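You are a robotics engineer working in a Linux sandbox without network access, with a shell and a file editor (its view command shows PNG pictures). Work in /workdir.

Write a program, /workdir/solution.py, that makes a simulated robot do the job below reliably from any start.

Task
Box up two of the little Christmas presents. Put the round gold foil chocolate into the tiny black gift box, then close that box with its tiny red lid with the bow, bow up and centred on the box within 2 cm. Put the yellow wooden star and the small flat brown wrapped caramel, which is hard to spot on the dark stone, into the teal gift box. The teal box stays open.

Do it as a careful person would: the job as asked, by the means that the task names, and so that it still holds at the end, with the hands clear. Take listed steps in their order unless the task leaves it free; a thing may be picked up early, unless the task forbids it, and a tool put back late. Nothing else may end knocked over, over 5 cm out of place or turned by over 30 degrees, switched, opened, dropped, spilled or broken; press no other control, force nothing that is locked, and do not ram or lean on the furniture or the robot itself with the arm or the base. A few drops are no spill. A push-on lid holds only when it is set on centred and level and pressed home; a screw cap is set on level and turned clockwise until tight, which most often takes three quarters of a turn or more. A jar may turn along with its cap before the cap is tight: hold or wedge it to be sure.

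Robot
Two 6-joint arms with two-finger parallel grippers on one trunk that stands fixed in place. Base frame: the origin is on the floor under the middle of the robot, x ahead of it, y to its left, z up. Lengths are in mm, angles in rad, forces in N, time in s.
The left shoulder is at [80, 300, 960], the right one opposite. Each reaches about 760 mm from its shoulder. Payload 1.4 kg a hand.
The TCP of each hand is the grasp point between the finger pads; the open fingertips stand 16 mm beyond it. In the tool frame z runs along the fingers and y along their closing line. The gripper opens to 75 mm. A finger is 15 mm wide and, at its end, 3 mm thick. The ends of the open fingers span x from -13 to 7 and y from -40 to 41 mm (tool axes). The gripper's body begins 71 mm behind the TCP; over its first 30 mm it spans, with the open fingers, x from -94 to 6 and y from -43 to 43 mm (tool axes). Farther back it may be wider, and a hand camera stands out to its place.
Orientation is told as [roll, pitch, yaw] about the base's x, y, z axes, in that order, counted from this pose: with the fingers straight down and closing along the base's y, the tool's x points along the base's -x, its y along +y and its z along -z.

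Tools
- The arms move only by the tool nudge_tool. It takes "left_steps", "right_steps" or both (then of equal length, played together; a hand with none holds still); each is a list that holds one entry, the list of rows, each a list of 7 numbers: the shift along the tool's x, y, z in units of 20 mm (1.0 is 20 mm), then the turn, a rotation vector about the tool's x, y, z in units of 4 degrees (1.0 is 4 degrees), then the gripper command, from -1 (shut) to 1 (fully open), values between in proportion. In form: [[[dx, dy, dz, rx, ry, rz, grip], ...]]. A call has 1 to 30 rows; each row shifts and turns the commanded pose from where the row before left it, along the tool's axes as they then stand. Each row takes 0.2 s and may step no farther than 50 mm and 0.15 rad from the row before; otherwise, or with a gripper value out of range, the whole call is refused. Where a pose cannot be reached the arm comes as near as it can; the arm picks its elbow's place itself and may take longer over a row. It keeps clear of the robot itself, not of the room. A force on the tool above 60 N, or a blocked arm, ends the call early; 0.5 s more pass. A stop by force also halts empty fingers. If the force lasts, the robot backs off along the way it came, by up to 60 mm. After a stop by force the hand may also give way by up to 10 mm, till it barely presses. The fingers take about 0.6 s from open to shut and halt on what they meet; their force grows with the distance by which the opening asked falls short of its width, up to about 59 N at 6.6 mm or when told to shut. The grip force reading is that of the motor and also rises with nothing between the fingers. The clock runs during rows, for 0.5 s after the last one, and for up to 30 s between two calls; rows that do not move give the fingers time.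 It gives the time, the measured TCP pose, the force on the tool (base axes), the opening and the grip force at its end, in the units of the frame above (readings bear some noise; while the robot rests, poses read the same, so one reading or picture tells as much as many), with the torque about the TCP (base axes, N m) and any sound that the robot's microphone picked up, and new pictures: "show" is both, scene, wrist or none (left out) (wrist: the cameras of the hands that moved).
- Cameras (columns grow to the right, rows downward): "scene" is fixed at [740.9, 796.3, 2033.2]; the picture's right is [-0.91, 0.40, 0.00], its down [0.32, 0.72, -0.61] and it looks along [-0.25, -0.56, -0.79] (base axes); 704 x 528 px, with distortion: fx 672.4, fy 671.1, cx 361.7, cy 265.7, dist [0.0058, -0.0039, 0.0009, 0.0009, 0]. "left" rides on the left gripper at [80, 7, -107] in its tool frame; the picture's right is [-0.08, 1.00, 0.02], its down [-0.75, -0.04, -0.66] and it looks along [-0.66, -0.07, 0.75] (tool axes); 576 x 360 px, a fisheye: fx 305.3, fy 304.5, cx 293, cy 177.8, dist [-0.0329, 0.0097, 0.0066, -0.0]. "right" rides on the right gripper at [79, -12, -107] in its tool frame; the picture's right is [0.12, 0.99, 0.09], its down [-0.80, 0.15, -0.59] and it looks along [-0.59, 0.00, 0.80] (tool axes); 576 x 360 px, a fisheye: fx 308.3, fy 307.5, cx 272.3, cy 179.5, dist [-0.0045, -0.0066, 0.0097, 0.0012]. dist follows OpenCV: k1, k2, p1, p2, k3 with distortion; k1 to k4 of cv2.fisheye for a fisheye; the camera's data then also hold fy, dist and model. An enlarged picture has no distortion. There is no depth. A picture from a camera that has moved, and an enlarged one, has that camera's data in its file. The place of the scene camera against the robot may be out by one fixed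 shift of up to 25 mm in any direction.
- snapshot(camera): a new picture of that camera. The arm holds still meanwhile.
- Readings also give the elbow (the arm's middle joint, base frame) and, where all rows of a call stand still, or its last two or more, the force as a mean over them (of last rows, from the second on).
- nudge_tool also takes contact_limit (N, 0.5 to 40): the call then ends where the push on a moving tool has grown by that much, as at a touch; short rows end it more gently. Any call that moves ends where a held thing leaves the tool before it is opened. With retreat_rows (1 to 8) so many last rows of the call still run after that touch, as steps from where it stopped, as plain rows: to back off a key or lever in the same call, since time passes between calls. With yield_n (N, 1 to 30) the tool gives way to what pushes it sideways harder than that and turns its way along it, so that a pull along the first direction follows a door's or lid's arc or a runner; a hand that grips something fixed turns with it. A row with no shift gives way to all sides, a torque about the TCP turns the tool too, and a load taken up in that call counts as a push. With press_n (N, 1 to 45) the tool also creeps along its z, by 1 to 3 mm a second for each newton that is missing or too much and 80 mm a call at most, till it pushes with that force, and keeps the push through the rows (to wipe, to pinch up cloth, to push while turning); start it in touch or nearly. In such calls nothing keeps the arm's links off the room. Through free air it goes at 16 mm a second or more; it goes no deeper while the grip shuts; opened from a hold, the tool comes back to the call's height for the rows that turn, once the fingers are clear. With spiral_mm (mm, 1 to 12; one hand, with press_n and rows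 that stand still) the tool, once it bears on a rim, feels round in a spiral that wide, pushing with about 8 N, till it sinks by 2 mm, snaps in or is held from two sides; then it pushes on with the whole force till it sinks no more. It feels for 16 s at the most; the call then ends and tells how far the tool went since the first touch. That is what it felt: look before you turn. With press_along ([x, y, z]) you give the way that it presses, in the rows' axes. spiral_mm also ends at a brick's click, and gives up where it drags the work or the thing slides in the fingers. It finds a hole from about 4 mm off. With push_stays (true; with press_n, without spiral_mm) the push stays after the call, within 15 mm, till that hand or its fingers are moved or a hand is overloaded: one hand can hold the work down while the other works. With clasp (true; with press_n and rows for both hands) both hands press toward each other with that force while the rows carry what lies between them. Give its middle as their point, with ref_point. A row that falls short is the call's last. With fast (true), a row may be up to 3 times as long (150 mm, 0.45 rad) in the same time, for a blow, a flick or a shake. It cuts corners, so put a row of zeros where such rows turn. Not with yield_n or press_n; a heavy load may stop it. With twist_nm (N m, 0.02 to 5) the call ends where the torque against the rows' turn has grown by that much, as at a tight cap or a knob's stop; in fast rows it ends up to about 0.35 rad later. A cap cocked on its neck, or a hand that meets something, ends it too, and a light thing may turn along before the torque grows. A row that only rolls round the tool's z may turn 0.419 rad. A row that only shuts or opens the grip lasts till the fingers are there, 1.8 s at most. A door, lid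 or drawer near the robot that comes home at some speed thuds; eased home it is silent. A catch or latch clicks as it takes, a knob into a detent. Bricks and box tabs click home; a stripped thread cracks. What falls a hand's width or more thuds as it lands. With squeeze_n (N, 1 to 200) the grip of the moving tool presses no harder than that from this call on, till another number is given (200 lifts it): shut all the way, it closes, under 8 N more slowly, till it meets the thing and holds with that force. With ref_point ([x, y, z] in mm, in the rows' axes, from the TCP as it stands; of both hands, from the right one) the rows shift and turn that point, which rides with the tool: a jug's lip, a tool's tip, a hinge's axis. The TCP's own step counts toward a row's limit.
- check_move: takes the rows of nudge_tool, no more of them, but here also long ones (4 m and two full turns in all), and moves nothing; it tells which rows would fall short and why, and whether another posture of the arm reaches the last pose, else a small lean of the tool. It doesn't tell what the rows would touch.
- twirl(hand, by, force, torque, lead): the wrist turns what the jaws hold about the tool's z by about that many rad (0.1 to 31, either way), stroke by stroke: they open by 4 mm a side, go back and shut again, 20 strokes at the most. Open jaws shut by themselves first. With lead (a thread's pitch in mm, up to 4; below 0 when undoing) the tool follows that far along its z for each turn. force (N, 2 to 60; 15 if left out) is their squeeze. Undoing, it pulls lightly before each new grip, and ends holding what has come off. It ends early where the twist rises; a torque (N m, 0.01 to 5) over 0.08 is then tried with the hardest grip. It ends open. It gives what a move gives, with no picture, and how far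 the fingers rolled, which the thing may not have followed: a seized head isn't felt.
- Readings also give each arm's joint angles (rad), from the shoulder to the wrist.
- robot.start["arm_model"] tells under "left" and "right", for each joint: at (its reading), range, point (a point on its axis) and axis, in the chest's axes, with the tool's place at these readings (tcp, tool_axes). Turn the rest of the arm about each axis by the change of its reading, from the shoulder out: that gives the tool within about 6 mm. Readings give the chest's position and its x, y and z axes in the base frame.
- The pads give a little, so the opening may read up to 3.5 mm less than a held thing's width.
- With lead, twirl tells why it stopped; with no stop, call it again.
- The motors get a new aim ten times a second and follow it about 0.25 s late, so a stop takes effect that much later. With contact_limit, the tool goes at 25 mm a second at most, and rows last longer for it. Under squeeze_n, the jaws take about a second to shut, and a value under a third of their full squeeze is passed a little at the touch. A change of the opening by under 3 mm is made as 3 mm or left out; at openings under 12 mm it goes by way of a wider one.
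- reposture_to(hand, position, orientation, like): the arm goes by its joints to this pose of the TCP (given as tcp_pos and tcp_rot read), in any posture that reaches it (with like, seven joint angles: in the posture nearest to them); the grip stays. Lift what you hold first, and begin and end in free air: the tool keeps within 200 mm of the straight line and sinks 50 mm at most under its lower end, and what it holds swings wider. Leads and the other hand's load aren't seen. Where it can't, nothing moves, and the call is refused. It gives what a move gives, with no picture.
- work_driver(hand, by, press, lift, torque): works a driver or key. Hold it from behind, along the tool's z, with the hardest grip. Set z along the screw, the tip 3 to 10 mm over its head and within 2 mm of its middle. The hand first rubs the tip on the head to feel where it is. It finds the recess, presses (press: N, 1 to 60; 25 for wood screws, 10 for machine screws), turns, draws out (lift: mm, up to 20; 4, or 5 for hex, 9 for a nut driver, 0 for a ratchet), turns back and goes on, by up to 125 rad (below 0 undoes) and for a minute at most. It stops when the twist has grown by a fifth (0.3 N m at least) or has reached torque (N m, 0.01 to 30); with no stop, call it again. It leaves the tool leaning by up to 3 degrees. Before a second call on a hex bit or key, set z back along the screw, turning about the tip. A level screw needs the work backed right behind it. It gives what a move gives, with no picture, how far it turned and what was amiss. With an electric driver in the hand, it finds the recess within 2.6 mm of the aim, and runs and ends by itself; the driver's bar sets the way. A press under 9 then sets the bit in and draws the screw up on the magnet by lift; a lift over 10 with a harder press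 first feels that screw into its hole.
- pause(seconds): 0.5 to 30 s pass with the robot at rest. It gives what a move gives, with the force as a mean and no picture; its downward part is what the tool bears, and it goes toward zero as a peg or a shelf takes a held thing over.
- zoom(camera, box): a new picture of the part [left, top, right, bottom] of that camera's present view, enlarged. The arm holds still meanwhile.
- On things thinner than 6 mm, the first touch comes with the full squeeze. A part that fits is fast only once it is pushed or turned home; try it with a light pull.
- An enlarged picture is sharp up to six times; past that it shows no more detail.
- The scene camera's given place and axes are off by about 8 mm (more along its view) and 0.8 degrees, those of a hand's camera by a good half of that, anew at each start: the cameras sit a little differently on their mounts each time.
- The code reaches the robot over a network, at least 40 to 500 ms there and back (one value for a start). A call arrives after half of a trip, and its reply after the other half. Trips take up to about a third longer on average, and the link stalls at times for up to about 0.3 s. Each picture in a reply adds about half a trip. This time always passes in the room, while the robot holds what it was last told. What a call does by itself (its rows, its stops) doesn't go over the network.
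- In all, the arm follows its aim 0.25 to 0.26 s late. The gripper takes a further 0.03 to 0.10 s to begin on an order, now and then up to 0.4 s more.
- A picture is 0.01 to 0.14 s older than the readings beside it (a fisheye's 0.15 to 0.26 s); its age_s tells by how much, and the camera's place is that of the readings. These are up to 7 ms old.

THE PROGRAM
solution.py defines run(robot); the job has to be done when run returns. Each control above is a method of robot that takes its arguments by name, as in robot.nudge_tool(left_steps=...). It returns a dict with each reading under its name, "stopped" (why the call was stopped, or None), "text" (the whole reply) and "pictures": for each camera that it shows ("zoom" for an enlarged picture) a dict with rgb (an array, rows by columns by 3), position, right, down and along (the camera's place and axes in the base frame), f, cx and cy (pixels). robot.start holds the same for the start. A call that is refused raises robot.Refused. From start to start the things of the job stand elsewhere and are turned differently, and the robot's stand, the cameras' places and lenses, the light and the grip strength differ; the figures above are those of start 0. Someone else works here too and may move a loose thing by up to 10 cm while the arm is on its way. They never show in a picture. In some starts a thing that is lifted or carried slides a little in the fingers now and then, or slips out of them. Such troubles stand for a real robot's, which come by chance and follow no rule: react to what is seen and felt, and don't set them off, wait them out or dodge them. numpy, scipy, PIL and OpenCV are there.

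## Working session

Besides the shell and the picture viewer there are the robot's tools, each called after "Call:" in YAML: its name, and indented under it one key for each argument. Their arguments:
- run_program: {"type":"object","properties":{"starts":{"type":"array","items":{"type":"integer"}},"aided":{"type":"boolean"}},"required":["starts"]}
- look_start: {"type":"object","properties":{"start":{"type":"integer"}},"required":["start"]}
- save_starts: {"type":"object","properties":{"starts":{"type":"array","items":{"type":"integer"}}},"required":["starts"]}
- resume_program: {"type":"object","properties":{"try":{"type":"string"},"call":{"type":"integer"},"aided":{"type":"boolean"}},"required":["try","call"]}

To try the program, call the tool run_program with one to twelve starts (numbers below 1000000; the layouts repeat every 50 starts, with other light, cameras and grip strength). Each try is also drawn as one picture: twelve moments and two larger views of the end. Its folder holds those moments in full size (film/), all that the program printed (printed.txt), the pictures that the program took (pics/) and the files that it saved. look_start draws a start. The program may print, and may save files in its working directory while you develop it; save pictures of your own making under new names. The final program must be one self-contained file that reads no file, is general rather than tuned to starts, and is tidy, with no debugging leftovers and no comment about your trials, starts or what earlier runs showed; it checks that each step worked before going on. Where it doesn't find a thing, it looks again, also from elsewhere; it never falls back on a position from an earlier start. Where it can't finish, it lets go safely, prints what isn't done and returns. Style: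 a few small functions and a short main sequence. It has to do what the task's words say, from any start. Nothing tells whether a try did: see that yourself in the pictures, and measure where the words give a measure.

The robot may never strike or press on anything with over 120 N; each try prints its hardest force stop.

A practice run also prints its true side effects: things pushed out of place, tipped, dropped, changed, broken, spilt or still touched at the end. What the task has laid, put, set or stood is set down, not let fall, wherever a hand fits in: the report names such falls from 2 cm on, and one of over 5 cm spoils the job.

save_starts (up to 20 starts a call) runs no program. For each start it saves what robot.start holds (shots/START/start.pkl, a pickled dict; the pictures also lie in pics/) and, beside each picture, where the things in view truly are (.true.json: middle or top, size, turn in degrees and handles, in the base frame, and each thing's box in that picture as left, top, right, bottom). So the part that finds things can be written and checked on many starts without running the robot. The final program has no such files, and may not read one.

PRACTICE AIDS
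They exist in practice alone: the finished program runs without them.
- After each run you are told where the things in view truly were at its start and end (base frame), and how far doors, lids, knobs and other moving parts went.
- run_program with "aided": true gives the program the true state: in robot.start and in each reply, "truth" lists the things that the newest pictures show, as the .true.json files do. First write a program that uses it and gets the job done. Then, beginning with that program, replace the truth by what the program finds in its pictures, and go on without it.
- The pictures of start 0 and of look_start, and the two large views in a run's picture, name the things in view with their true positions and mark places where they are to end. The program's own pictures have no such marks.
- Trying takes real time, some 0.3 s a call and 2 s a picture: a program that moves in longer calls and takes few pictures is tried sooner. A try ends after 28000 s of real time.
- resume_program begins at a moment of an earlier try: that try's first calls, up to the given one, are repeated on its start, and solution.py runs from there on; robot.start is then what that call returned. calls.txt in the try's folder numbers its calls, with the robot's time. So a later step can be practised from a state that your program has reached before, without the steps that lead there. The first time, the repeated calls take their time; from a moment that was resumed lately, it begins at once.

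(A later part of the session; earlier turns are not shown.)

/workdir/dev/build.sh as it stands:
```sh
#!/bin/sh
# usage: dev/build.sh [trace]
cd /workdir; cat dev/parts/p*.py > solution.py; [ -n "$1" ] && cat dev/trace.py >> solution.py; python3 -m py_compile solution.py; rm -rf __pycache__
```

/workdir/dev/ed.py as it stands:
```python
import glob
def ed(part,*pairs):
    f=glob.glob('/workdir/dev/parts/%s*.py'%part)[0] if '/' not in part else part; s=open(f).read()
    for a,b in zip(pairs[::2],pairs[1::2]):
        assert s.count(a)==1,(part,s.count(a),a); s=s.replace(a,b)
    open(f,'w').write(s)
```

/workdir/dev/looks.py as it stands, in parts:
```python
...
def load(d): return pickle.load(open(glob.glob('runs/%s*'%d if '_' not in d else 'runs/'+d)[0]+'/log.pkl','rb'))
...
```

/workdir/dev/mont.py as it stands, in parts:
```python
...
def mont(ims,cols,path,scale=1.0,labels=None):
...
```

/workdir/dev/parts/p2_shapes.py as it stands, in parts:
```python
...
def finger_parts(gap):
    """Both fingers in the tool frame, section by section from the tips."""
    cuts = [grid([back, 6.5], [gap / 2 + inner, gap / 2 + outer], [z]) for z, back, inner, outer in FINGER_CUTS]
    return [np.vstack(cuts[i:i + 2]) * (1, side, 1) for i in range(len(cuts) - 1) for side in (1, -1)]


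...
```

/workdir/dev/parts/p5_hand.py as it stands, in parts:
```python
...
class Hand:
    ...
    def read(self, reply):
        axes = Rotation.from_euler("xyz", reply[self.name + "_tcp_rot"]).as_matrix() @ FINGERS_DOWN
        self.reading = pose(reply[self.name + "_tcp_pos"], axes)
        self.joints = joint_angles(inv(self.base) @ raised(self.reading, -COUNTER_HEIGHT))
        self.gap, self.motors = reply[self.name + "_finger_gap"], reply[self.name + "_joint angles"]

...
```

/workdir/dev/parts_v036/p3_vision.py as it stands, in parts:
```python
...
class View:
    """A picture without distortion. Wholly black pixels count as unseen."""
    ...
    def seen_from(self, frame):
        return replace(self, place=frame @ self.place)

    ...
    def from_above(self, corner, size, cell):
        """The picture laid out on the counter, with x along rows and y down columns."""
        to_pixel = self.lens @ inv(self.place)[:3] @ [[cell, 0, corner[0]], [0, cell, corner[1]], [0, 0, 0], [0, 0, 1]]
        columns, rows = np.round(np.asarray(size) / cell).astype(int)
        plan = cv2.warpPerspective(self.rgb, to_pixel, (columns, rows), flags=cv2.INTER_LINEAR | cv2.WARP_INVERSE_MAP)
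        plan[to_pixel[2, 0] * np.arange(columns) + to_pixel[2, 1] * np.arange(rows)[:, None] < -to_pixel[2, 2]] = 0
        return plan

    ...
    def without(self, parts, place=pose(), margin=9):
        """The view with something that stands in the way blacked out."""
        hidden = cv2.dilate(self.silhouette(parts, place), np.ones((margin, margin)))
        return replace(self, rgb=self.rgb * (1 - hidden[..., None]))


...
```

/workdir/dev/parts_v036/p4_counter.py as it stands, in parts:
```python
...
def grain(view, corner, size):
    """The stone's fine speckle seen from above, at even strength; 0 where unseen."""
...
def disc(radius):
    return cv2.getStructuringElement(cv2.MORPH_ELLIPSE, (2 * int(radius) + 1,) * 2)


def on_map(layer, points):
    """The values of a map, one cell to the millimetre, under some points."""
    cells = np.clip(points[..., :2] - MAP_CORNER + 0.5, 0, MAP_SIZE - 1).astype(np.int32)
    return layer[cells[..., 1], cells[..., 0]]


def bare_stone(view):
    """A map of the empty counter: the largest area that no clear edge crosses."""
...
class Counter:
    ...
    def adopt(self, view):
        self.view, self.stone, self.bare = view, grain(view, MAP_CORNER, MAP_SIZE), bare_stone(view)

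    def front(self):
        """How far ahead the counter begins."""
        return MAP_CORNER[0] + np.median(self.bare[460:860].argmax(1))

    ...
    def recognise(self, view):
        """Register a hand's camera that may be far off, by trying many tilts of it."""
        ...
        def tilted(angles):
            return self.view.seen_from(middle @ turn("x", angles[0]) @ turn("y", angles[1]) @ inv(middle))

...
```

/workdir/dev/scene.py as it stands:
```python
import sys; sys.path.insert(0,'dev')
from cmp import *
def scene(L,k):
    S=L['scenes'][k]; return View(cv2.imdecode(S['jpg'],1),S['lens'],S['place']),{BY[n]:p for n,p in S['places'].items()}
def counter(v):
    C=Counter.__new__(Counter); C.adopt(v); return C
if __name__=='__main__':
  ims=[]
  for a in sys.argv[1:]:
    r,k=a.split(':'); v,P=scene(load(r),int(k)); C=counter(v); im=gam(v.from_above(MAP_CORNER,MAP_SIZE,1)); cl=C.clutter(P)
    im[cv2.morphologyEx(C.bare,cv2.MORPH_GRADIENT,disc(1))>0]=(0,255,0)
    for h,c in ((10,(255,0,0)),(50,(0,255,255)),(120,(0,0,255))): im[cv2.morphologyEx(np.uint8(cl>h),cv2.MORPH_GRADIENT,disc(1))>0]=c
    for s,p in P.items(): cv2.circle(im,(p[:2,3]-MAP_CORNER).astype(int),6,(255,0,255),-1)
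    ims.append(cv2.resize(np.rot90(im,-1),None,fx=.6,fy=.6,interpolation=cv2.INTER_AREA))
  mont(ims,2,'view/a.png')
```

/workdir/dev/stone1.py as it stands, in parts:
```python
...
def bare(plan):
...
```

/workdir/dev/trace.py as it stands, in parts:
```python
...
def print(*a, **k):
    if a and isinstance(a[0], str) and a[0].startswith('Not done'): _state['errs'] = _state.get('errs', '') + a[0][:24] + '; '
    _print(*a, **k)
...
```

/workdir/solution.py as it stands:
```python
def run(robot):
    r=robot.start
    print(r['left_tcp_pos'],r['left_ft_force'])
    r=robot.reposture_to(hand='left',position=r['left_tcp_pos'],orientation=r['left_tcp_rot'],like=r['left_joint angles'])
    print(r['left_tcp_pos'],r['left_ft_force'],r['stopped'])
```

View /workdir/view/a.png

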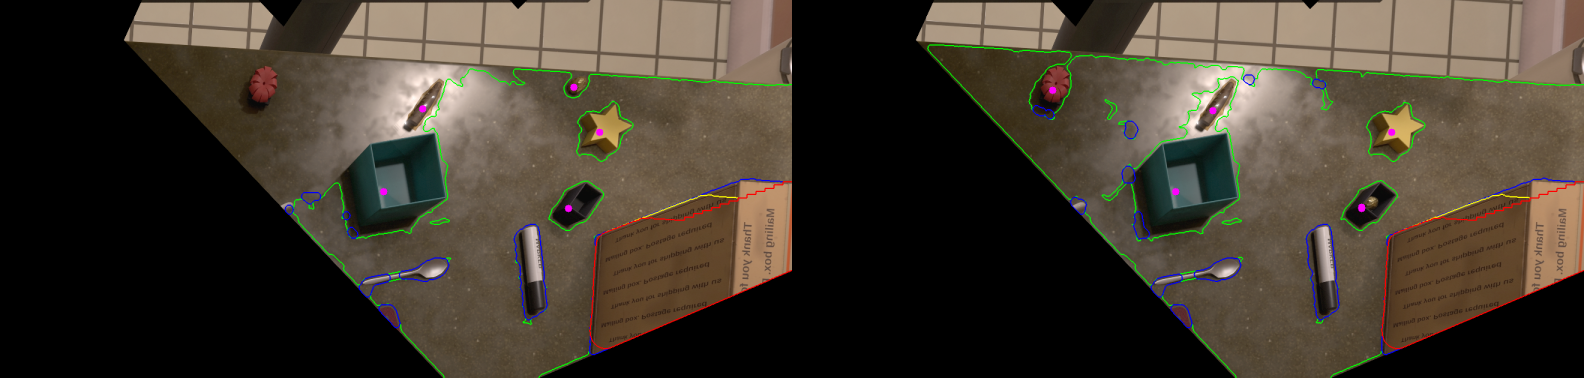

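```bash
cd /workdir; python3 - <<'EOF'
import sys; sys.path.insert(0,'dev')
from ed import ed
ed('p4','''def bare_stone(view):
    """A map of the empty counter: the largest area that no clear edge crosses."""''','''def bare_stone(view, matched):
    """A map of the empty counter: the areas between clear edges that lie in its middle or hold matched grain."""''',
"""    return cv2.dilate(np.uint8(areas == 1 + shares[1:].argmax()), disc(5))
""","""    kept = np.bincount(on_map(areas, matched), minlength=count + 1) > 20
    kept[[0, 1 + shares[1:].argmax()]] = False, True
    return cv2.dilate(np.uint8(kept[areas]), disc(5))
""",
"""        self.robot = robot
        camera""","""        self.robot, self.matched = robot, np.zeros((0, 3))
        camera""",
"bare_stone(view)\n","bare_stone(view, self.matched)\n",
"""        self.adopt(tilted(best.x))
""","""        self.matched = np.vstack([points for _, points, _ in fixes])
        self.adopt(tilted(best.x))
""")
EOF
sed -i 's/C=Counter.__new__(Counter); C.adopt(v)/C=Counter.__new__(Counter); C.matched=np.zeros((0,3)); C.adopt(v)/' dev/*.py; grep -n "__new__(Counter)" dev/*.py | cut -c1-170
cat > dev/seed1.py <<'EOF'
import sys; sys.path.insert(0,'dev')
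from scene import *
from multiprocessing import Pool
import glob
def one(r):
    L=load(r); v,P=scene(L,0); C=counter(v); b0=C.bare
    pts=[]
    for l in L['looks'][10:16]:
        g=View(cv2.imdecode(l['jpg'],1),l['lens'],l['eye']).without(finger_parts(l['gap']))
        f=C.recognise(g.seen_from(l['place']))
        if f: pts.append(f[1])
    C.matched=np.vstack(pts); C.adopt(v)
    im=None
    if (C.bare!=b0).any():
        im=gam(v.from_above(MAP_CORNER,MAP_SIZE,1)); im[cv2.morphologyEx(C.bare,cv2.MORPH_GRADIENT,disc(1))>0]=(255,0,0); im[cv2.morphologyEx(b0,cv2.MORPH_GRADIENT,disc(1))>0]=(0,255,0)
        im=cv2.resize(np.rot90(im,-1),None,fx=.4,fy=.4,interpolation=cv2.INTER_AREA)
    return r,int(b0.sum()),int(C.bare.sum()),im
if __name__=='__main__':
    R=Pool(4).map(one,[p[5:] for p in sorted(glob.glob('runs/03[56]_*'))])
    print([(r[9:],b-a) for r,a,b,_ in R])
    mont([x[3] for x in R if x[3] is not None],3,'view/a.png')
EOF
nproc; time python3 dev/seed1.py
```

```text
dev/car2.py:8:    s=cal1.stitch(L); C=Counter.__new__(Counter); C.adopt(View(s.rgb,s.lens,P))
dev/car3.py:7:    s=cal1.stitch(L); C=Counter.__new__(Counter); C.adopt(View(s.rgb,s.lens,P))
dev/scene.py:6:    C=Counter.__new__(Counter); C.matched=np.zeros((0,3)); C.adopt(v); return C
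2
[('100', 0), ('102', 0), ('103', 0), ('104', 0), ('106', 0), ('107', 0), ('108', 0), ('110', 0), ('112', 0), ('116', 0), ('117', 0), ('118', 0), ('101', 0), ('105', 0), ('114', 0), ('115', 0), ('118', 0), ('119', 0), ('120', 0), ('121', 0), ('123', 0), ('131', 0), ('133', 0), ('136', 0)]Traceback (most recent call last):
  File "/workdir/dev/seed1.py", line 21, in <module>
    mont([x[3] for x in R if x[3] is not None],3,'view/a.png')
    ~~~~^^^^^^^^^^^^^^^^^^^^^^^^^^^^^^^^^^^^^^^^^^^^^^^^^^^^^^
  File "/workdir/dev/mont.py", line 5, in mont
    h=max(i.shape[0] for i in ims);w=max(i.shape[1] for i in ims)
ValueError: max() iterable argument is empty

real	1m28.160s
user	2m43.040s
sys	0m1.600s
```

View /workdir/view/a.png

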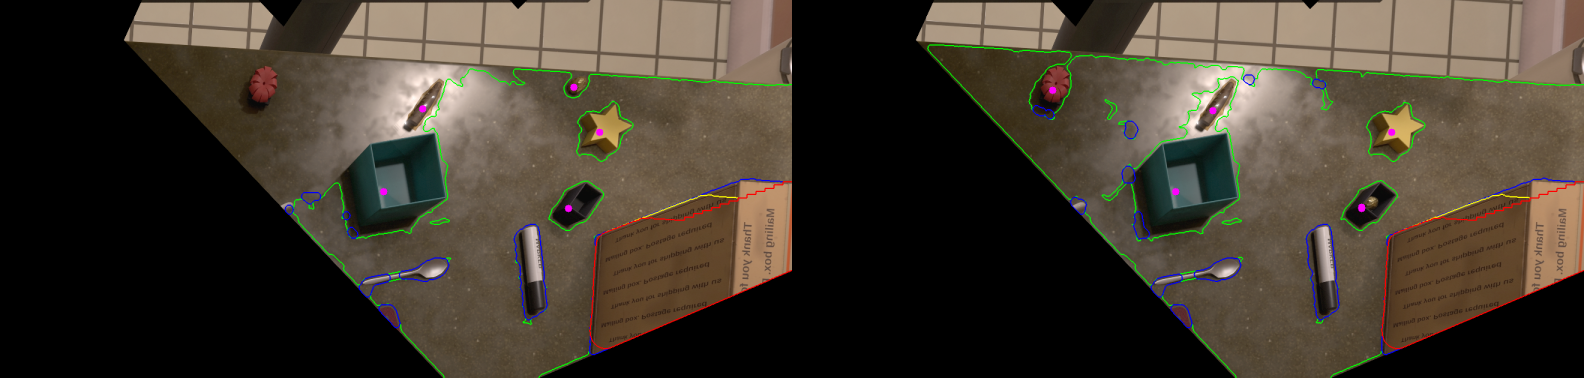

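```bash
cd /workdir; head -7 runs/036_start121/printed.txt; cat > /tmp/t.py <<'EOF'
import sys; sys.path.insert(0,'dev')
from scene import *
L=load('036_start121'); v,P=scene(L,0); C=counter(v)
import inspect
print(bare_stone.__code__.co_varnames)
for l in L['looks'][10:16]:
    g=View(cv2.imdecode(l['jpg'],1),l['lens'],l['eye']).without(finger_parts(l['gap']))
    f=C.recognise(g.seen_from(l['place']))
    print(l['hand'],l['place'][:3,3].round(), f and (len(f[1]), f[1].mean(0).round(), on_map(C.bare,f[1]).sum()))
EOF
python3 /tmp/t.py
```

```text
mount left [ 5.9  2.6 -6.5] off [0.3 0.2 0.1 0.7 0.4]
mount right [ 0.3 -0.1 -5.4] off [0.2 0.2 0.4 0.2 0.4]
located [('l', 54), ('r', 103), ('r', 123), ('r', 54)]
located [('l', 52), ('r', 104), ('r', 123), ('r', 55)]
located [('l', 52), ('r', 102), ('r', 122), ('r', 54)]
    oversize ((left . [586.3 196.7 112.7 y164 t39]) (right . [562.5 -395.8 103.4 y173 t32]) (right . [584.3 -231.3 106.7 y-168 t36]) (right . [572.9 -62.9 102.7 y-117 t44])) -> 1
#45 take_stock .
('view', 'matched', 'plan', 'tone', 'slope', 'count', 'edges', 'stats', '_', 'clear', 'areas', 'shares', 'kept')
left [559. 379. 117.] None
left [577. 210. 119.] (53, array([629., 124.,   0.]), np.uint64(29))
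left [558.  41. 120.] None
right [ 555. -380.  116.] (103, array([ 590., -414.,    0.]), np.uint64(90))
right [ 577. -212.  119.] (123, array([ 633., -225.,    0.]), np.uint64(111))
right [561. -42. 119.] (55, array([658., -73.,   0.]), np.uint64(48))
```

```bash
cd /workdir; cat > /tmp/t.py <<'EOF'
import sys,glob; sys.path.insert(0,'dev')
from scene import *
out=[]
for p in sorted(glob.glob('runs/03[456]_*')):
    L=load(p[5:]); v,P=scene(L,0); b=bare_stone(v,np.zeros((0,3))); e=280+b[460:860].argmax(1)
    out.append('%s:%d/%d/%d'%(p[14:],*np.percentile(e,[10,25,50])))
print(*out)
EOF
python3 /tmp/t.py; grep -h located runs/03[56]_*/printed.txt | awk 'NR%3==0' | tr -d "'(),[]" | cut -c9-
```

```text
122:508/515/520 30:514/514/515 59:484/485/486 61:420/421/422 63:438/439/440 72:478/496/509 74:341/346/355 76:495/502/512 78:468/470/472 81:448/453/462 85:459/461/463 89:449/454/463 100:376/378/386 102:408/412/420 103:338/347/353 104:344/346/349 106:355/358/359 107:449/453/459 108:325/327/330 110:433/435/439 112:355/356/359 116:362/370/383 117:333/335/338 118:459/460/463 101:441/453/461 105:440/443/455 114:489/490/490 115:349/353/364 118:458/459/462 119:442/447/459 120:375/384/396 121:396/413/593 123:414/418/426 131:463/467/475 133:363/367/375 136:364/368/374
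l 145 l 131 l 127 r 103 r 135 r 121
l 133 l 47 l 99 r 152 r 136 r 100
l 72 l 68 l 93 r 150 r 156 r 102
l 108 l 135 l 134 r 48 r 128 r 140
l 55 l 109 r 145 r 146 r 120
l 33 l 102 l 129 r 132 r 121 r 112
l 72 l 61 l 149 r 51 r 134 r 119
l 100 l 47 l 92 r 53 r 111 r 106
l 116 l 112 l 112 r 109 r 135 r 133
l 42 l 114 l 119 r 140 r 142 r 129
l 136 l 131 l 141 r 144 r 167 r 136
l 133 l 125 l 85 r 127 r 130 r 97
l 53 l 114 l 94 r 124 r 118 r 79
l 76 l 88 r 147 r 138 r 107
l 74 l 35 l 80 r 122 r 111 r 86
l 136 l 124 l 111 r 130 r 148 r 110
l 134 l 124 l 86 r 124 r 133 r 98
l 57 l 104 l 77 r 112 r 106 r 71
l 110 l 122 l 114 r 124 r 117 r 79
l 52 r 102 r 122 r 54
l 122 l 142 l 125 r 137 r 137 r 103
l 45 l 66 r 135 r 134 r 96
l 100 l 86 l 106 r 163 r 142 r 119
l 42 l 62 l 109 r 146 r 150 r 116
```

```bash
cd /workdir; python3 - <<'EOF'
import sys; sys.path.insert(0,'dev')
from ed import ed
ed('p4',"np.median(self.bare[460:860].argmax(1))","np.percentile(self.bare[460:860].argmax(1), 20)","minlength=count + 1) > 20","minlength=count + 1) > 12")
ed('p7',"self.counter.front() - 380","self.counter.front() - 375")
EOF
dev/build.sh t
```

```text
(no output)
```

Call:
run_program:
  starts: [101,118,121,130,109,111,113,124,125,126]

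```text
start 101: the program ran to its end; ended at 534 s after 308 calls; force stops 0; side effects: none; picture: runs/046_start101/film.png
truly, at the start (base frame, mm): foil chocolate middle [714.0, -298.0, 925.0], turned -177.0 degrees; small gift box middle [603.0, -65.0, 930.0], turned 114.0 degrees; lid with a bow middle [659.0, -400.0, 926.0], turned -34.0 degrees; wooden star middle [569.0, 319.0, 924.0], turned 111.0 degrees; gift box middle [696.0, 118.0, 947.0], turned 14.0 degrees; wrapped caramel middle [525.0, 126.0, 926.0], turned -39.0 degrees; front packing tape middle [793.0, -362.0, 1001.0], turned -84.0 degrees; mug middle [738.0, 307.0, 965.0], turned -148.0 degrees; marker pen middle [831.0, -159.0, 925.0], turned -94.0 degrees
truly, at the end (base frame, mm): foil chocolate middle [606.0, -64.0, 929.0], turned -158.0 degrees; small gift box middle [603.0, -65.0, 930.0], turned 114.0 degrees; lid with a bow middle [604.0, -66.0, 953.0], turned -70.0 degrees; wooden star middle [686.0, 122.0, 928.0], turned 69.0 degrees; gift box middle [696.0, 120.0, 947.0], turned 13.0 degrees; wrapped caramel middle [695.0, 119.0, 946.0], turned -80.0 degrees
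truly, parts that move: top kitchen chest drawer slides from 0 (shut) to 585 (open) mm: 0 at the start, 0 to 0 on the way, 0 at the end; second kitchen chest drawer slides from 0 (shut) to 585 (open) mm: 0 at the start, 0 to 0 on the way, 0 at the end; filter tap handle turns from 0 (shut) to 90 (open) degrees: -0 at the start, -0 to -0 on the way, -0 at the end
                                                                                                                                                                                                                                                                                                                                                                                                                                                                                                                                                                                                                                                                                                                                                                                                                                                                                                                                                                                                                                                                                                                                                                                                                                                                                                                                                                                                                                                                                                                                                                                                                                                                                                                                                                                                                                                                                                                                                                                                                                                                                                                   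                                                                                                                                                                                                                                                                                                                                                                                                                          #206 the star is not where it was;  real 760 s cpu 104

start 118: the program ran to its end; ended at 652 s after 434 calls; force stops 0; side effects: none; picture: runs/046_start118/film.png
truly, at the start (base frame, mm): foil chocolate middle [616.0, 96.0, 923.0], turned -103.0 degrees; small gift box middle [524.0, -42.0, 928.0], turned 74.0 degrees; lid with a bow middle [536.0, 260.0, 924.0], turned 177.0 degrees; wooden star middle [648.0, -329.0, 923.0], turned -24.0 degrees; gift box middle [718.0, 260.0, 946.0], turned 150.0 degrees; wrapped caramel middle [516.0, 91.0, 924.0], turned 157.0 degrees; box lid middle [632.0, -557.0, 936.0], turned -147.0 degrees; front packing tape middle [763.0, -233.0, 1000.0], turned -88.0 degrees; mug middle [784.0, 373.0, 964.0], turned -88.0 degrees; teaspoon middle [846.0, 205.0, 920.0], turned -154.0 degrees; top kitchen chest drawer middle [764.0, 65.0, 782.0], slid to 0.0 (shut 0.0, open 585.0)
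truly, at the end (base frame, mm): foil chocolate middle [524.0, -43.0, 927.0], turned -92.0 degrees; small gift box middle [524.0, -42.0, 928.0], turned 74.0 degrees; lid with a bow middle [524.0, -42.0, 951.0], turned 76.0 degrees; wooden star middle [722.0, 264.0, 927.0], turned 15.0 degrees; gift box middle [723.0, 260.0, 946.0], turned 151.0 degrees; wrapped caramel middle [725.0, 260.0, 944.0], turned 124.0 degrees
truly, parts that move: top kitchen chest drawer slides from 0 (shut) to 585 (open) mm: 0 at the start, 0 to 0 on the way, 0 at the end; second kitchen chest drawer slides from 0 (shut) to 585 (open) mm: 0 at the start, 0 to 0 on the way, 0 at the end
                                                                                                                                                                                                                                                                                                                                                                                                                                                                                                                                                                                                                                                                                                                                                                                                                                                                                                                                                                                                                                                                                                                                                                                                                                                                                                                                                                                                                                                                                                                                                                                                                                                                                                                                                                                          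                                                                                                                                                                                                                                                                                                                                                                                                                                                                                                                                                                                                                                                                                                           #204 the star has left the fingers; #370 the caramel has left the fingers;  real 886 s cpu 106

start 121: the program ran to its end; ended at 398 s after 260 calls; force stops 0; side effects: none; picture: runs/046_start121/film.png
truly, at the start (base frame, mm): foil chocolate middle [418.0, -279.0, 926.0], turned -92.0 degrees; small gift box middle [616.0, -271.0, 931.0], turned -145.0 degrees; lid with a bow middle [422.0, 237.0, 927.0], turned 16.0 degrees; wooden star middle [489.0, -317.0, 925.0], turned 34.0 degrees; gift box middle [588.0, 35.0, 948.0], turned -10.0 degrees; wrapped caramel middle [451.0, -31.0, 927.0], turned 141.0 degrees; box lid middle [532.0, -750.0, 938.0], turned -60.0 degrees; front packing tape middle [667.0, -405.0, 1002.0], turned -86.0 degrees
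truly, at the end (base frame, mm): foil chocolate middle [617.0, -274.0, 930.0], turned -132.0 degrees; small gift box middle [619.0, -273.0, 931.0], turned -133.0 degrees; lid with a bow middle [619.0, -274.0, 954.0], turned -131.0 degrees; wooden star middle [579.0, 29.0, 929.0], turned 123.0 degrees; gift box middle [587.0, 36.0, 948.0], turned -10.0 degrees; wrapped caramel middle [584.0, 32.0, 947.0], turned 142.0 degrees
truly, parts that move: top kitchen chest drawer slides from 0 (shut) to 585 (open) mm: 0 at the start, 0 to 0 on the way, 0 at the end; second kitchen chest drawer slides from 0 (shut) to 585 (open) mm: 0 at the start, 0 to 0 on the way, 0 at the end
                                                                                                                                                                                                                                                                                                                                                                                                                                                                                                                                                                                                                                                                                                                                                                                                                                                                                                                                                                                                                                                                                                                                                                                                                                                                                                                                                                                                                                                                                                                                                                                                                                                                                                                                                                                    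                                                                                                                                                                                                                                                                                                                                                                                                                                                                                                                                                                                                                                                                                                                                                                                             real 717 s cpu 144

start 130: the program ran to its end; ended at 419 s after 308 calls; force stops 0; side effects: none; picture: runs/046_start130/film.png
truly, at the start (base frame, mm): foil chocolate middle [705.0, -12.0, 914.0], turned -68.0 degrees; small gift box middle [642.0, -321.0, 918.0], turned -41.0 degrees; lid with a bow middle [525.0, -286.0, 915.0], turned -116.0 degrees; wooden star middle [546.0, 302.0, 913.0], turned 16.0 degrees; gift box middle [719.0, 89.0, 936.0], turned -28.0 degrees; wrapped caramel middle [564.0, 142.0, 914.0], turned -82.0 degrees; front packing tape middle [777.0, -356.0, 990.0], turned -90.0 degrees; mug middle [807.0, 292.0, 954.0], turned -131.0 degrees
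truly, at the end (base frame, mm): foil chocolate middle [706.0, -321.0, 918.0], turned -78.0 degrees; small gift box middle [705.0, -318.0, 918.0], turned -42.0 degrees; lid with a bow middle [703.0, -316.0, 939.0], turned 138.0 degrees; wooden star middle [720.0, 86.0, 917.0], turned 89.0 degrees; gift box middle [719.0, 89.0, 936.0], turned -28.0 degrees; wrapped caramel middle [716.0, 87.0, 934.0], turned -100.0 degrees
truly, parts that move: top kitchen chest drawer slides from 0 (shut) to 585 (open) mm: 0 at the start, 0 to 0 on the way, 0 at the end; second kitchen chest drawer slides from 0 (shut) to 585 (open) mm: 0 at the start, 0 to 0 on the way, 0 at the end
                                                                                                                                                                                                                                                                                                                                                                                                                                                                                                                                                                                                                                                                                                                                                                                                                                                                                                                                                                                                                                                                                                                                                                                                                                                                                                                                                                                                                                                                                                                                                                                                                                                                                                                                                                                       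                                                                                                                                                                                                                                                                                                                                                                                                                                                                                                                                                                                                                                                                                                     #189 the star has turned on edge in the fingers; #201 the star has left the fingers;  real 643 s cpu 84

start 109: the program ran to its end; ended at 587 s after 313 calls; force stops 0; side effects: none; picture: runs/046_start109/film.png
truly, at the start (base frame, mm): foil chocolate middle [530.0, -28.0, 925.0], turned -8.0 degrees; small gift box middle [525.0, -146.0, 930.0], turned 61.0 degrees; lid with a bow middle [615.0, -416.0, 926.0], turned 40.0 degrees; wooden star middle [638.0, 358.0, 924.0], turned -129.0 degrees; gift box middle [606.0, 216.0, 947.0], turned 13.0 degrees; wrapped caramel middle [514.0, 62.0, 926.0], turned 105.0 degrees; front packing tape middle [758.0, -312.0, 1001.0], turned -89.0 degrees; mug middle [760.0, 285.0, 966.0], turned -129.0 degrees; box lid middle [590.0, -685.0, 937.0], turned -97.0 degrees; marker pen middle [811.0, -112.0, 925.0], turned -99.0 degrees
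truly, at the end (base frame, mm): foil chocolate middle [526.0, -145.0, 929.0], turned -46.0 degrees; small gift box middle [525.0, -146.0, 930.0], turned 61.0 degrees; lid with a bow middle [522.0, -144.0, 952.0], turned 61.0 degrees; wooden star middle [607.0, 217.0, 928.0], turned -43.0 degrees; gift box middle [606.0, 216.0, 947.0], turned 13.0 degrees; wrapped caramel middle [605.0, 216.0, 946.0], turned 76.0 degrees
truly, parts that move: top kitchen chest drawer slides from 0 (shut) to 585 (open) mm: 0 at the start, 0 to 0 on the way, 0 at the end; second kitchen chest drawer slides from 0 (shut) to 585 (open) mm: 0 at the start, 0 to 0 on the way, 0 at the end; filter tap handle turns from 0 (shut) to 90 (open) degrees: -0 at the start, -0 to -0 on the way, -0 at the end
                                                                                                                                                                                                                                                                                                                                                                                                                                                                                                                                                                                                                                                                                                                                                                                                                                                                                                                                                                                                                                                                                                                                                                                                                                                                                                                                                                                                                                                                                                                                                                                                                                                                       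                                                                                                                                                                                                                                                                                                                                                                                                                                                                                                                                                                                                                                                                                                                                                                                                                                                                     #162 the star has left the fingers;  real 792 s cpu 111

start 111: the program ran to its end; ended at 407 s after 225 calls; force stops 0; side effects: none; picture: runs/046_start111/film.png
truly, at the start (base frame, mm): foil chocolate middle [604.0, 6.0, 924.0], turned -18.0 degrees; small gift box middle [499.0, -344.0, 928.0], turned 40.0 degrees; lid with a bow middle [668.0, -138.0, 925.0], turned -103.0 degrees; wooden star middle [521.0, 373.0, 923.0], turned -172.0 degrees; gift box middle [588.0, 244.0, 946.0], turned 57.0 degrees; wrapped caramel middle [478.0, 51.0, 924.0], turned 162.0 degrees; front packing tape middle [711.0, -298.0, 1000.0], turned -91.0 degrees
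truly, at the end (base frame, mm): foil chocolate middle [498.0, -347.0, 928.0], turned -94.0 degrees; small gift box middle [499.0, -344.0, 928.0], turned 40.0 degrees; lid with a bow middle [500.0, -345.0, 949.0], turned -140.0 degrees; wooden star middle [587.0, 242.0, 927.0], turned 139.0 degrees; gift box middle [588.0, 244.0, 946.0], turned 57.0 degrees; wrapped caramel middle [588.0, 242.0, 944.0], turned 118.0 degrees; box lid middle [548.0, -677.0, 936.0], turned -119.0 degrees
truly, parts that move: top kitchen chest drawer slides from 0 (shut) to 585 (open) mm: 0 at the start, 0 to 0 on the way, 0 at the end; second kitchen chest drawer slides from 0 (shut) to 585 (open) mm: 0 at the start, 0 to 0 on the way, 0 at the end
                                                                                                                                                                                                                                                                                                                                                                                                                                                                                                                                                                                                                                                                                                                                                                                                                                                                                                                                                                                                                                                                                                                                                                                                                                                                                                                                                                                                                                                                                                                                                                                                                                                                                                                       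                                                                                                                                                                                                                                                                                                                                                                                                                                                                                                                                                                                                                                                                                                                                                                                                                                                           real 547 s cpu 59

start 113: the program ran to its end; ended at 466 s after 269 calls; force stops 0; side effects: none; picture: runs/046_start113/film.png
truly, at the start (base frame, mm): foil chocolate middle [555.0, -206.0, 919.0], turned 67.0 degrees; small gift box middle [657.0, -79.0, 923.0], turned -124.0 degrees; lid with a bow middle [519.0, -402.0, 920.0], turned 146.0 degrees; wooden star middle [547.0, 307.0, 918.0], turned -6.0 degrees; gift box middle [702.0, 64.0, 941.0], turned -2.0 degrees; wrapped caramel middle [533.0, -57.0, 919.0], turned -19.0 degrees; front packing tape middle [739.0, -322.0, 995.0], turned -90.0 degrees; box lid middle [539.0, -692.0, 931.0], turned -95.0 degrees; marker pen middle [798.0, -124.0, 919.0], turned -100.0 degrees
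truly, at the end (base frame, mm): foil chocolate middle [657.0, -78.0, 923.0], turned 16.0 degrees; small gift box middle [657.0, -79.0, 923.0], turned -124.0 degrees; lid with a bow middle [658.0, -78.0, 944.0], turned -124.0 degrees; wooden star middle [712.0, 62.0, 922.0], turned -85.0 degrees; gift box middle [703.0, 64.0, 941.0], turned -1.0 degrees; wrapped caramel middle [702.0, 66.0, 939.0], turned -77.0 degrees; box lid middle [539.0, -692.0, 931.0], turned -95.0 degrees
truly, parts that move: top kitchen chest drawer slides from 0 (shut) to 585 (open) mm: 0 at the start, 0 to 0 on the way, 0 at the end; second kitchen chest drawer slides from 0 (shut) to 585 (open) mm: 0 at the start, 0 to 0 on the way, 0 at the end
                                                                                                                                                                                                                                                                                                                                                                                                                                                                                                                                                                                                                                                                                                                                                                                                                                                                                                                                                                                                                                                                                                                                                                                                                                                                                                                                                                                                                                                                                                                                                                                                                                                                                                                             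                                                                                                                                                                                                                                                                                                                                                                                                                                                                                                                                                                                                                                                                                                                                                                                                                                                     real 665 s cpu 85

start 124: the program ran to its end; ended at 364 s after 223 calls; force stops 0; side effects: none; picture: runs/046_start124/film.png
truly, at the start (base frame, mm): foil chocolate middle [545.0, -106.0, 920.0], turned -178.0 degrees; small gift box middle [425.0, -55.0, 925.0], turned 128.0 degrees; lid with a bow middle [437.0, -447.0, 921.0], turned 142.0 degrees; wooden star middle [534.0, 289.0, 919.0], turned -158.0 degrees; gift box middle [458.0, 165.0, 942.0], turned 40.0 degrees; wrapped caramel middle [610.0, 16.0, 921.0], turned 132.0 degrees; front packing tape middle [600.0, -384.0, 996.0], turned -95.0 degrees; mug middle [662.0, 263.0, 960.0], turned -157.0 degrees; box lid middle [433.0, -794.0, 932.0], turned -141.0 degrees
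truly, at the end (base frame, mm): foil chocolate middle [428.0, -55.0, 924.0], turned -164.0 degrees; small gift box middle [425.0, -55.0, 925.0], turned 127.0 degrees; lid with a bow middle [427.0, -54.0, 946.0], turned 127.0 degrees; wooden star middle [455.0, 160.0, 923.0], turned 148.0 degrees; gift box middle [458.0, 165.0, 942.0], turned 40.0 degrees; wrapped caramel middle [451.0, 161.0, 941.0], turned 100.0 degrees; front packing tape middle [600.0, -384.0, 996.0], turned -95.0 degrees; box lid middle [433.0, -794.0, 932.0], turned -141.0 degrees
truly, parts that move: top kitchen chest drawer slides from 0 (shut) to 585 (open) mm: 0 at the start, 0 to 0 on the way, 0 at the end; second kitchen chest drawer slides from 0 (shut) to 585 (open) mm: 0 at the start, 0 to 0 on the way, 0 at the end
                                                                                                                                                                                                                                                                                                                                                                                                                                                                                                                                                                                                                                                                                                                                                                                                                                                                                                                                                                                                                                                                                                                                                                                                                                                                                                                                                                                                                                                                                                                                                                                                                                                 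                                                                                                                                                                                                                                                                                                                                                                                                                                                                                                                                                                                                                                                                                                                                                                                                                                                                                                                                 real 595 s cpu 99

start 125: the program ran to its end; ended at 332 s after 234 calls; force stops 0; side effects: none; picture: runs/046_start125/film.png
truly, at the start (base frame, mm): foil chocolate middle [581.0, 32.0, 917.0], turned 140.0 degrees; small gift box middle [516.0, -203.0, 922.0], turned -10.0 degrees; lid with a bow middle [462.0, -353.0, 918.0], turned -103.0 degrees; wooden star middle [494.0, 428.0, 917.0], turned 40.0 degrees; gift box middle [464.0, 257.0, 940.0], turned 61.0 degrees; wrapped caramel middle [473.0, 111.0, 918.0], turned 169.0 degrees; front packing tape middle [681.0, -255.0, 994.0], turned -84.0 degrees; mug middle [608.0, 372.0, 958.0], turned -101.0 degrees
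truly, at the end (base frame, mm): foil chocolate middle [517.0, -204.0, 921.0], turned -155.0 degrees; small gift box middle [516.0, -203.0, 922.0], turned -10.0 degrees; lid with a bow middle [518.0, -203.0, 943.0], turned 170.0 degrees; wooden star middle [463.0, 259.0, 921.0], turned 27.0 degrees; gift box middle [464.0, 257.0, 940.0], turned 61.0 degrees; wrapped caramel middle [467.0, 258.0, 938.0], turned -146.0 degrees; mug middle [608.0, 372.0, 958.0], turned -101.0 degrees
truly, parts that move: top kitchen chest drawer slides from 0 (shut) to 585 (open) mm: 0 at the start, 0 to 0 on the way, 0 at the end; second kitchen chest drawer slides from 0 (shut) to 585 (open) mm: 0 at the start, 0 to 0 on the way, 0 at the end
                                                                                                                                                                                                                                                                                                                                                                                                                                                                                                                                                                                                                                                                                                                                                                                                                                                                                                                                                                                                                                                                                                                                                                                                                                                                                                                                                                                                                                                                                                                                                                                                                                                                                                                           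                                                                                                                                                                                                                                                                                                                                                                                                                                                                                                                                                                                                                                                                                                                                                                                                                                                       real 580 s cpu 97

start 126: the program ran to its end; ended at 546 s after 346 calls; force stops 0; side effects: none; picture: runs/046_start126/film.png
truly, at the start (base frame, mm): foil chocolate middle [652.0, -132.0, 912.0], turned -23.0 degrees; small gift box middle [654.0, -66.0, 917.0], turned 86.0 degrees; lid with a bow middle [547.0, 390.0, 913.0], turned -30.0 degrees; wooden star middle [748.0, -356.0, 911.0], turned 127.0 degrees; gift box middle [684.0, 154.0, 934.0], turned -42.0 degrees; wrapped caramel middle [559.0, 178.0, 913.0], turned -146.0 degrees; mug middle [786.0, 406.0, 953.0], turned -163.0 degrees; box lid middle [699.0, -621.0, 924.0], turned -72.0 degrees
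truly, at the end (base frame, mm): foil chocolate middle [656.0, -65.0, 916.0], turned -9.0 degrees; small gift box middle [655.0, -66.0, 917.0], turned 86.0 degrees; lid with a bow middle [654.0, -66.0, 938.0], turned -95.0 degrees; wooden star middle [689.0, 171.0, 915.0], turned 86.0 degrees; gift box middle [693.0, 172.0, 934.0], turned -41.0 degrees; wrapped caramel middle [690.0, 173.0, 933.0], turned -89.0 degrees
truly, parts that move: top kitchen chest drawer slides from 0 (shut) to 585 (open) mm: 0 at the start, 0 to 0 on the way, 0 at the end; second kitchen chest drawer slides from 0 (shut) to 585 (open) mm: 0 at the start, 0 to 0 on the way, 0 at the end
                                                                                                                                                                                                                                                                                                                                                                                                                                                                                                                                                                                                                                                                                                                                                                                                                                                                                                                                                                                                                                                                                                                                                                                                                                                                                                                                                                                                                                                                                                                                                                                                                                                                                                                                                                                          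                                                                                                                                                                                                                                                                                                                                                                                                                                                                                                                                                                                                                                                                                                                                                                                        real 768 s cpu 85
```

```bash
cd /workdir; cp -r dev/parts dev/parts_v046; grep -h "^SETBACK" runs/03[456]_*/printed.txt runs/046_*/printed.txt | cut -d' ' -f3- | cut -c1-60 | sort | uniq -c | sort -rn; python3 - <<'EOF'
import pickle,numpy as np,glob,itertools,re
for p in sorted(glob.glob('runs/046_*')):
    L=pickle.load(open(p+'/log.pkl','rb'))
    s=''
    for k,g in itertools.groupby(L['looks'],lambda l:l['load']):
        g=list(g)
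        if k=='lid': s+=' %s'%[x for x,_ in itertools.groupby([l['gap'] for l in g])]
    print(p[14:],s)
print()
for p in sorted(glob.glob('runs/03[456]_*')+glob.glob('runs/046_*')):
    L=pickle.load(open(p+'/log.pkl','rb')); T=open(p+'/printed.txt').read()
    picks=[(int(a),b,c) for a,b,c in re.findall(r'#(\d+) pick \. (\w)\w+ star \[(.*?)\]',T)]
    s=''
    for k,g in itertools.groupby(L['looks'],lambda l:l['load']):
        g=list(g)
        if k=='star':
            pk=[x for x in picks if x[0]<g[0]['n']][-1]; h=g[0]['hold']; gr=np.linalg.inv(h)
            pad=(gr@[-1,0,9,1])[:3]; flip='F' if gr[:2,0]@pad[:2]<0 else 'n'
            gaps=[x for x,_ in itertools.groupby([l['gap'] for l in g])]
            s+=' | %s%s %s r%.0f z%.0f %s'%(pk[1],flip,pk[2].split()[-1],np.hypot(*pad[:2]),pad[2],' '.join(map(str,gaps[:5])))
    print(p[6:8]+':'+p[14:],s)
EOF
```

```text
      7 the star has left the fingers
      4 the star is nowhere to be seen
      3 the left arm stopped: it falls short
      2 the lid is nowhere to be seen
      2 the lid is not where it was
      1 the star is not where it was
      1 the star is creeping out of the fingers
      1 the star has turned on edge in the fingers
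      1 the left arm stopped: stopped in row 1 (left hand): the forc
      1 the chocolate is not where it was
      1 the chocolate is creeping out of the fingers
      1 the chocolate has left the fingers
      1 the caramel is not where it was
      1 the caramel has left the fingers
      1 the black box is not where it was
101  [36.3, 36.0, 36.3, 36.0] [48.0]
109  [51.8]
111  [49.1]
113  [35.8]
118  [37.4] [49.6]
121  [33.6] [47.4]
124  [51.7]
125  [39.1]
126  [39.2] [51.4]
130  [35.6]

34:122  | ln t41 r27 z13 43.7 | lF t35 r34 z14 44.4
34:30  | lF t36 r25 z19 45.1
34:59  | lF t41 r33 z15 44.4
34:61  | lF t28 r32 z13 44.7
34:63  | lF t35 r33 z14 44.2
34:72  | ln t41 r28 z12 43.9 | lF t35 r32 z13 43.9
34:74  | ln t20 r29 z13 44.1 43.9 44.0 43.9
34:76  | rn t54 r27 z19 43.7 | lF t41 r31 z15 44.1
34:78  | rn t41 r30 z14 43.7 | lF t35 r32 z13 44.1 43.7
34:81  | rn t20 r29 z12 43.7 | lF t54 r32 z13 43.7
34:85  | lF t35 r34 z13 0.0 | lF t35 r33 z13 44.2
34:89  | rn t41 r28 z13 43.7 | lF t50 r31 z14 43.7
35:100  | rn t28 r28 z12 43.8 | lF t28 r33 z12 43.7
35:102  | lF t52 r30 z13 43.7 | lF t35 r31 z13 43.7
35:103  | ln t10 r28 z11 43.9
35:104  | lF t28 r31 z14 44.5
35:106  | rn t20 r28 z11 43.7 | lF t35 r34 z13 44.3 44.2
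35:107  | lF t28 r31 z12 43.8
35:108  | rn t20 r28 z12 43.7 | ln t28 r29 z13 43.7
35:110  | lF t28 r31 z14 44.6
35:112  | lF t35 r32 z13 43.8
35:116  | rn t20 r29 z12 43.6 | lF t35 r32 z12 43.8
35:117  | lF t20 r32 z14 44.0
35:118  | rn t35 r28 z12 43.8 | ln t54 r28 z14 44.2
36:101  | lF t46 r33 z14 43.7
36:105  | rn t46 r27 z12 43.8 | lF t35 r32 z14 44.4
36:114  | lF t28 r32 z13 0.0 | lF t28 r33 z14 44.6 0.0 | ln t46 r28 z11 43.6
36:115  | lF t28 r32 z13 44.2
36:118  | rn t35 r29 z12 43.8 | ln t50 r28 z12 43.8 15.4 | rn t52 r23 z21 37.8
36:119  | rn t54 r27 z16 44.4 | lF t35 r33 z14 44.4
36:120  | lF t28 r31 z12 43.4
36:121  | rF t35 r31 z13 0.0 | rF t35 r32 z13 43.5 | rF t35 r31 z12 43.8
36:123  | rn t20 r28 z11 43.7 | lF t28 r33 z13 43.7
36:131  | rn t46 r28 z13 43.6 | lF t28 r32 z13 43.6
36:133  | rn t20 r30 z10 43.7 | lF t28 r34 z13 44.3
36:136  | rn t20 r28 z12 43.7 | ln t10 r28 z12 43.7
46:101  | lF t46 r32 z13 43.7
46:109  | lF t46 r32 z14 0.0 | ln t41 r27 z12 43.7 | lF t28 r32 z14 44.4
46:111  | lF t28 r32 z13 44.3
46:113  | lF t35 r33 z12 43.8
46:118  | rn t35 r29 z12 43.8 0.0 | rn t35 r26 z12 43.8 | ln t52 r28 z14 44.2 | lF t35 r32 z14 44.5
46:121  | rF t35 r32 z14 43.8
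46:124  | ln t10 r29 z10 43.7
46:125  | ln t20 r28 z14 43.7
46:126  | rn t54 r28 z14 43.7 | ln t41 r27 z12 43.7 | lF t28 r32 z11 43.7
46:130  | lF t41 r34 z14 12.3 0.0 | lF t41 r31 z14 44.5
```

```bash
cd /workdir; grep -n -A13 "pick . left star" runs/046_start109/printed.txt | head -15 | cut -c1-150; sed -n 156,163p runs/046_start109/calls.txt; python3 - <<'EOF'
import pickle
for r in ('046_start109','046_start130','034_start85','036_start121'):
    L=pickle.load(open(f'runs/{r}/log.pkl','rb'))
    i=[i for i,l in enumerate(L['looks']) if l['load']=='star'][0]; print(r,i,L['looks'][i-1]['n'],L['looks'][i]['n'])
EOF
cat > /tmp/exp2.py <<'EOF'
import numpy as np
from scipy.spatial.transform import Rotation
def run(robot):
    def say(r):
        t=[t for t in r.get('truth',[]) if 'star' in t['name']]
        print(r['left_finger_gap'],r['left_grip_force'],r['left_tcp_pos'][2],t and t[0].get('middle'),(r['stopped'] or '')[:60])
    r=robot.nudge_tool(left_steps=[[[0]*6+[-1]]*3],squeeze_n=SQ); say(r)
    robot.zoom(camera='left',box=[190,80,390,280])
    R=Rotation.from_euler('xyz',r['left_tcp_rot']).as_matrix()@np.diag([-1,1,-1])
    up=R.T@np.array([0,0,1.])
    for n,d in ((10,1),(2,5),(2,5),(2,8),(15,0)):
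        r=robot.nudge_tool(left_steps=[[list(up*d/20)+[0]*3+[-1]]*n]); say(r)
        robot.zoom(camera='left',box=[190,80,390,280])
EOF
(echo "SQ=22"; cat /tmp/exp2.py) > solution.py
```

```text
86:#146 pick . left star [19.9 -14.9 19.0 y140 t46] 44
87-      look37 [639.4 354.7 82.0 y172 t52] reg NONE
88-    confirm star () wrist 0.82
89-      look38 [644.9 351.3 55.7 y172 t50] reg NONE
90-      look39 [644.8 351.5 49.8 y172 t49] reg NONE
91-    confirm star () wrist 0.84
92-#153 touch_down . left [642.4 351.7 19.0 y173 t46]
93-      look40 [642.0 351.2 19.9 y173 t46] reg NONE
94-    grip 0.0 -> gap 44.2 force 21.4 [642.6 350.7 19.5 y173 t46]
95-SETBACK #162 the star has left the fingers
96-Setback: the star has left the fingers
97-#162 recover .
98-    grip 15.0 -> gap 15.0 force 0.0 [642.9 350.4 48.6 y172 t49]
99-#167 take_stock .
--
156 301.2 s nudge_tool
157 301.7 s zoom
158 304.3 s nudge_tool
159 307.7 s nudge_tool
160 310.7 s nudge_tool
161 312.3 s nudge_tool
162 312.7 s zoom
163 314.7 s nudge_tool
046_start109 41 157 162
046_start130 43 184 189
034_start85 43 168 173
036_start121 58 241 246
```

Call:
resume_program:
  try: "046_start109"
  call: 157

```text
start 109: the program ran to its end; ended at 320 s after 12 calls; force stops 0; side effects: none; picture: runs/047_start109/film.png
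truly, at the start (base frame, mm): foil chocolate middle [530.0, -28.0, 925.0], turned -8.0 degrees; small gift box middle [525.0, -146.0, 930.0], turned 61.0 degrees; lid with a bow middle [615.0, -416.0, 926.0], turned 40.0 degrees; wooden star middle [638.0, 358.0, 924.0], turned -129.0 degrees; gift box middle [606.0, 216.0, 947.0], turned 13.0 degrees; wrapped caramel middle [514.0, 62.0, 926.0], turned 105.0 degrees; front packing tape middle [758.0, -312.0, 1001.0], turned -89.0 degrees; mug middle [760.0, 285.0, 966.0], turned -129.0 degrees; box lid middle [590.0, -685.0, 937.0], turned -97.0 degrees; marker pen middle [811.0, -112.0, 925.0], turned -99.0 degrees
truly, at the end (base frame, mm): foil chocolate middle [526.0, -145.0, 929.0], turned -46.0 degrees; small gift box middle [525.0, -146.0, 930.0], turned 61.0 degrees; lid with a bow middle [522.0, -144.0, 952.0], turned 61.0 degrees; wooden star middle [638.0, 360.0, 924.0], turned -136.0 degrees; gift box middle [606.0, 216.0, 947.0], turned 13.0 degrees; wrapped caramel middle [514.0, 62.0, 926.0], turned 105.0 degrees; mug middle [760.0, 285.0, 966.0], turned -129.0 degrees; plastic cup middle [808.0, 535.0, 809.0], turned -125.0 degrees; fruit coaster middle [896.0, 153.0, 918.0], turned -144.0 degrees; wrapped chocolate sticks middle [990.0, 186.0, 931.0], turned -89.0 degrees; overripe banana middle [1037.0, 388.0, 933.0]; teaspoon middle [895.0, 85.0, 922.0], turned -101.0 degrees; top kitchen chest drawer middle [762.0, -14.0, 784.0], slid to 0.0 (shut 0.0, open 585.0); filter tap handle middle [1097.0, 461.0, 973.0], turned to -0.0 degrees (shut 0.0, open 90.0)
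truly, parts that move: top kitchen chest drawer slides from 0 (shut) to 585 (open) mm: 0 at the start, 0 to 0 on the way, 0 at the end; second kitchen chest drawer slides from 0 (shut) to 585 (open) mm: 0 at the start, 0 to 0 on the way, 0 at the end; filter tap handle turns from 0 (shut) to 90 (open) degrees: -0 at the start, -0 to -0 on the way, -0 at the end
44.2 21.4 933.9 [] 
44.2 22.0 936.4 [] 
44.2 21.8 947.4 [] 
30.1 0.0 960.5 [] stopped in row 2 (left hand): the held thing left the tool; 
0.0 30.3 975.2 [] 
0.0 29.7 975.3 []
```

```bash
cd /workdir; cat > dev/pics.py <<'EOF'
import sys,glob; sys.path.insert(0,'dev')
import cv2,numpy as np
fs=[f for r in sys.argv[1:] for f in sorted(glob.glob(f'runs/{r}/pics/*.png'))[-6:]]
a=[cv2.resize(np.uint8(255*(cv2.imread(f)/255)**.6),(230,230),interpolation=cv2.INTER_AREA) for f in fs]
cv2.imwrite('view/a.png',np.vstack([np.hstack(a[i:i+6]) for i in range(0,len(a),6)]))
EOF
python3 dev/pics.py 047_start109
```

```text
(no output)
```

View /workdir/view/a.png

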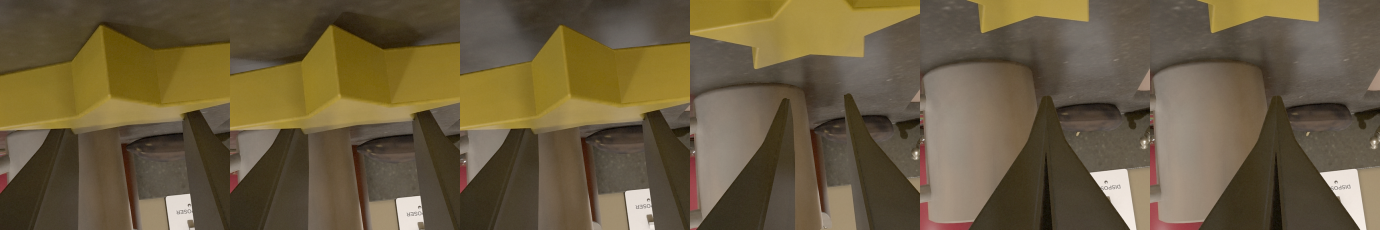

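```bash
cd /workdir; (echo "SQ=45"; cat /tmp/exp2.py) > solution.py
```

```text
(no output)
```

Call:
resume_program:
  try: "046_start109"
  call: 157

```text
start 109: the program ran to its end; ended at 319 s after 12 calls; force stops 0; side effects: present star is still touched; picture: runs/048_start109/film.png
truly, at the start (base frame, mm): foil chocolate middle [530.0, -28.0, 925.0], turned -8.0 degrees; small gift box middle [525.0, -146.0, 930.0], turned 61.0 degrees; lid with a bow middle [615.0, -416.0, 926.0], turned 40.0 degrees; wooden star middle [638.0, 358.0, 924.0], turned -129.0 degrees; gift box middle [606.0, 216.0, 947.0], turned 13.0 degrees; wrapped caramel middle [514.0, 62.0, 926.0], turned 105.0 degrees; front packing tape middle [758.0, -312.0, 1001.0], turned -89.0 degrees; mug middle [760.0, 285.0, 966.0], turned -129.0 degrees; box lid middle [590.0, -685.0, 937.0], turned -97.0 degrees; marker pen middle [811.0, -112.0, 925.0], turned -99.0 degrees
truly, at the end (base frame, mm): small gift box middle [525.0, -146.0, 930.0], turned 61.0 degrees; lid with a bow middle [522.0, -144.0, 952.0], turned 61.0 degrees; wooden star middle [638.0, 357.0, 967.0], turned -129.0 degrees; gift box middle [606.0, 216.0, 947.0], turned 13.0 degrees; wrapped caramel middle [514.0, 62.0, 926.0], turned 105.0 degrees; mug middle [760.0, 285.0, 966.0], turned -129.0 degrees; plastic cup middle [808.0, 535.0, 809.0], turned -125.0 degrees; fruit coaster middle [896.0, 153.0, 918.0], turned -144.0 degrees; wrapped chocolate sticks middle [990.0, 186.0, 931.0], turned -89.0 degrees; overripe banana middle [1037.0, 388.0, 933.0]; teaspoon middle [895.0, 85.0, 922.0], turned -101.0 degrees; top kitchen chest drawer middle [762.0, -14.0, 784.0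], slid to 0.0 (shut 0.0, open 585.0); slotted wooden block middle [1088.0, 259.0, 997.0], turned -89.0 degrees; filter tap handle middle [1097.0, 461.0, 973.0], turned to -0.0 degrees (shut 0.0, open 90.0)
truly, parts that move: top kitchen chest drawer slides from 0 (shut) to 585 (open) mm: 0 at the start, 0 to 0 on the way, 0 at the end; filter tap handle turns from 0 (shut) to 90 (open) degrees: -0 at the start, -0 to -0 on the way, -0 at the end
44.4 45.2 933.9 [] 
44.4 45.0 938.4 [] 
44.4 44.8 945.9 [] 
44.2 44.5 958.6 [] 
44.2 44.4 976.8 [] 
44.2 44.6 976.8 []
```

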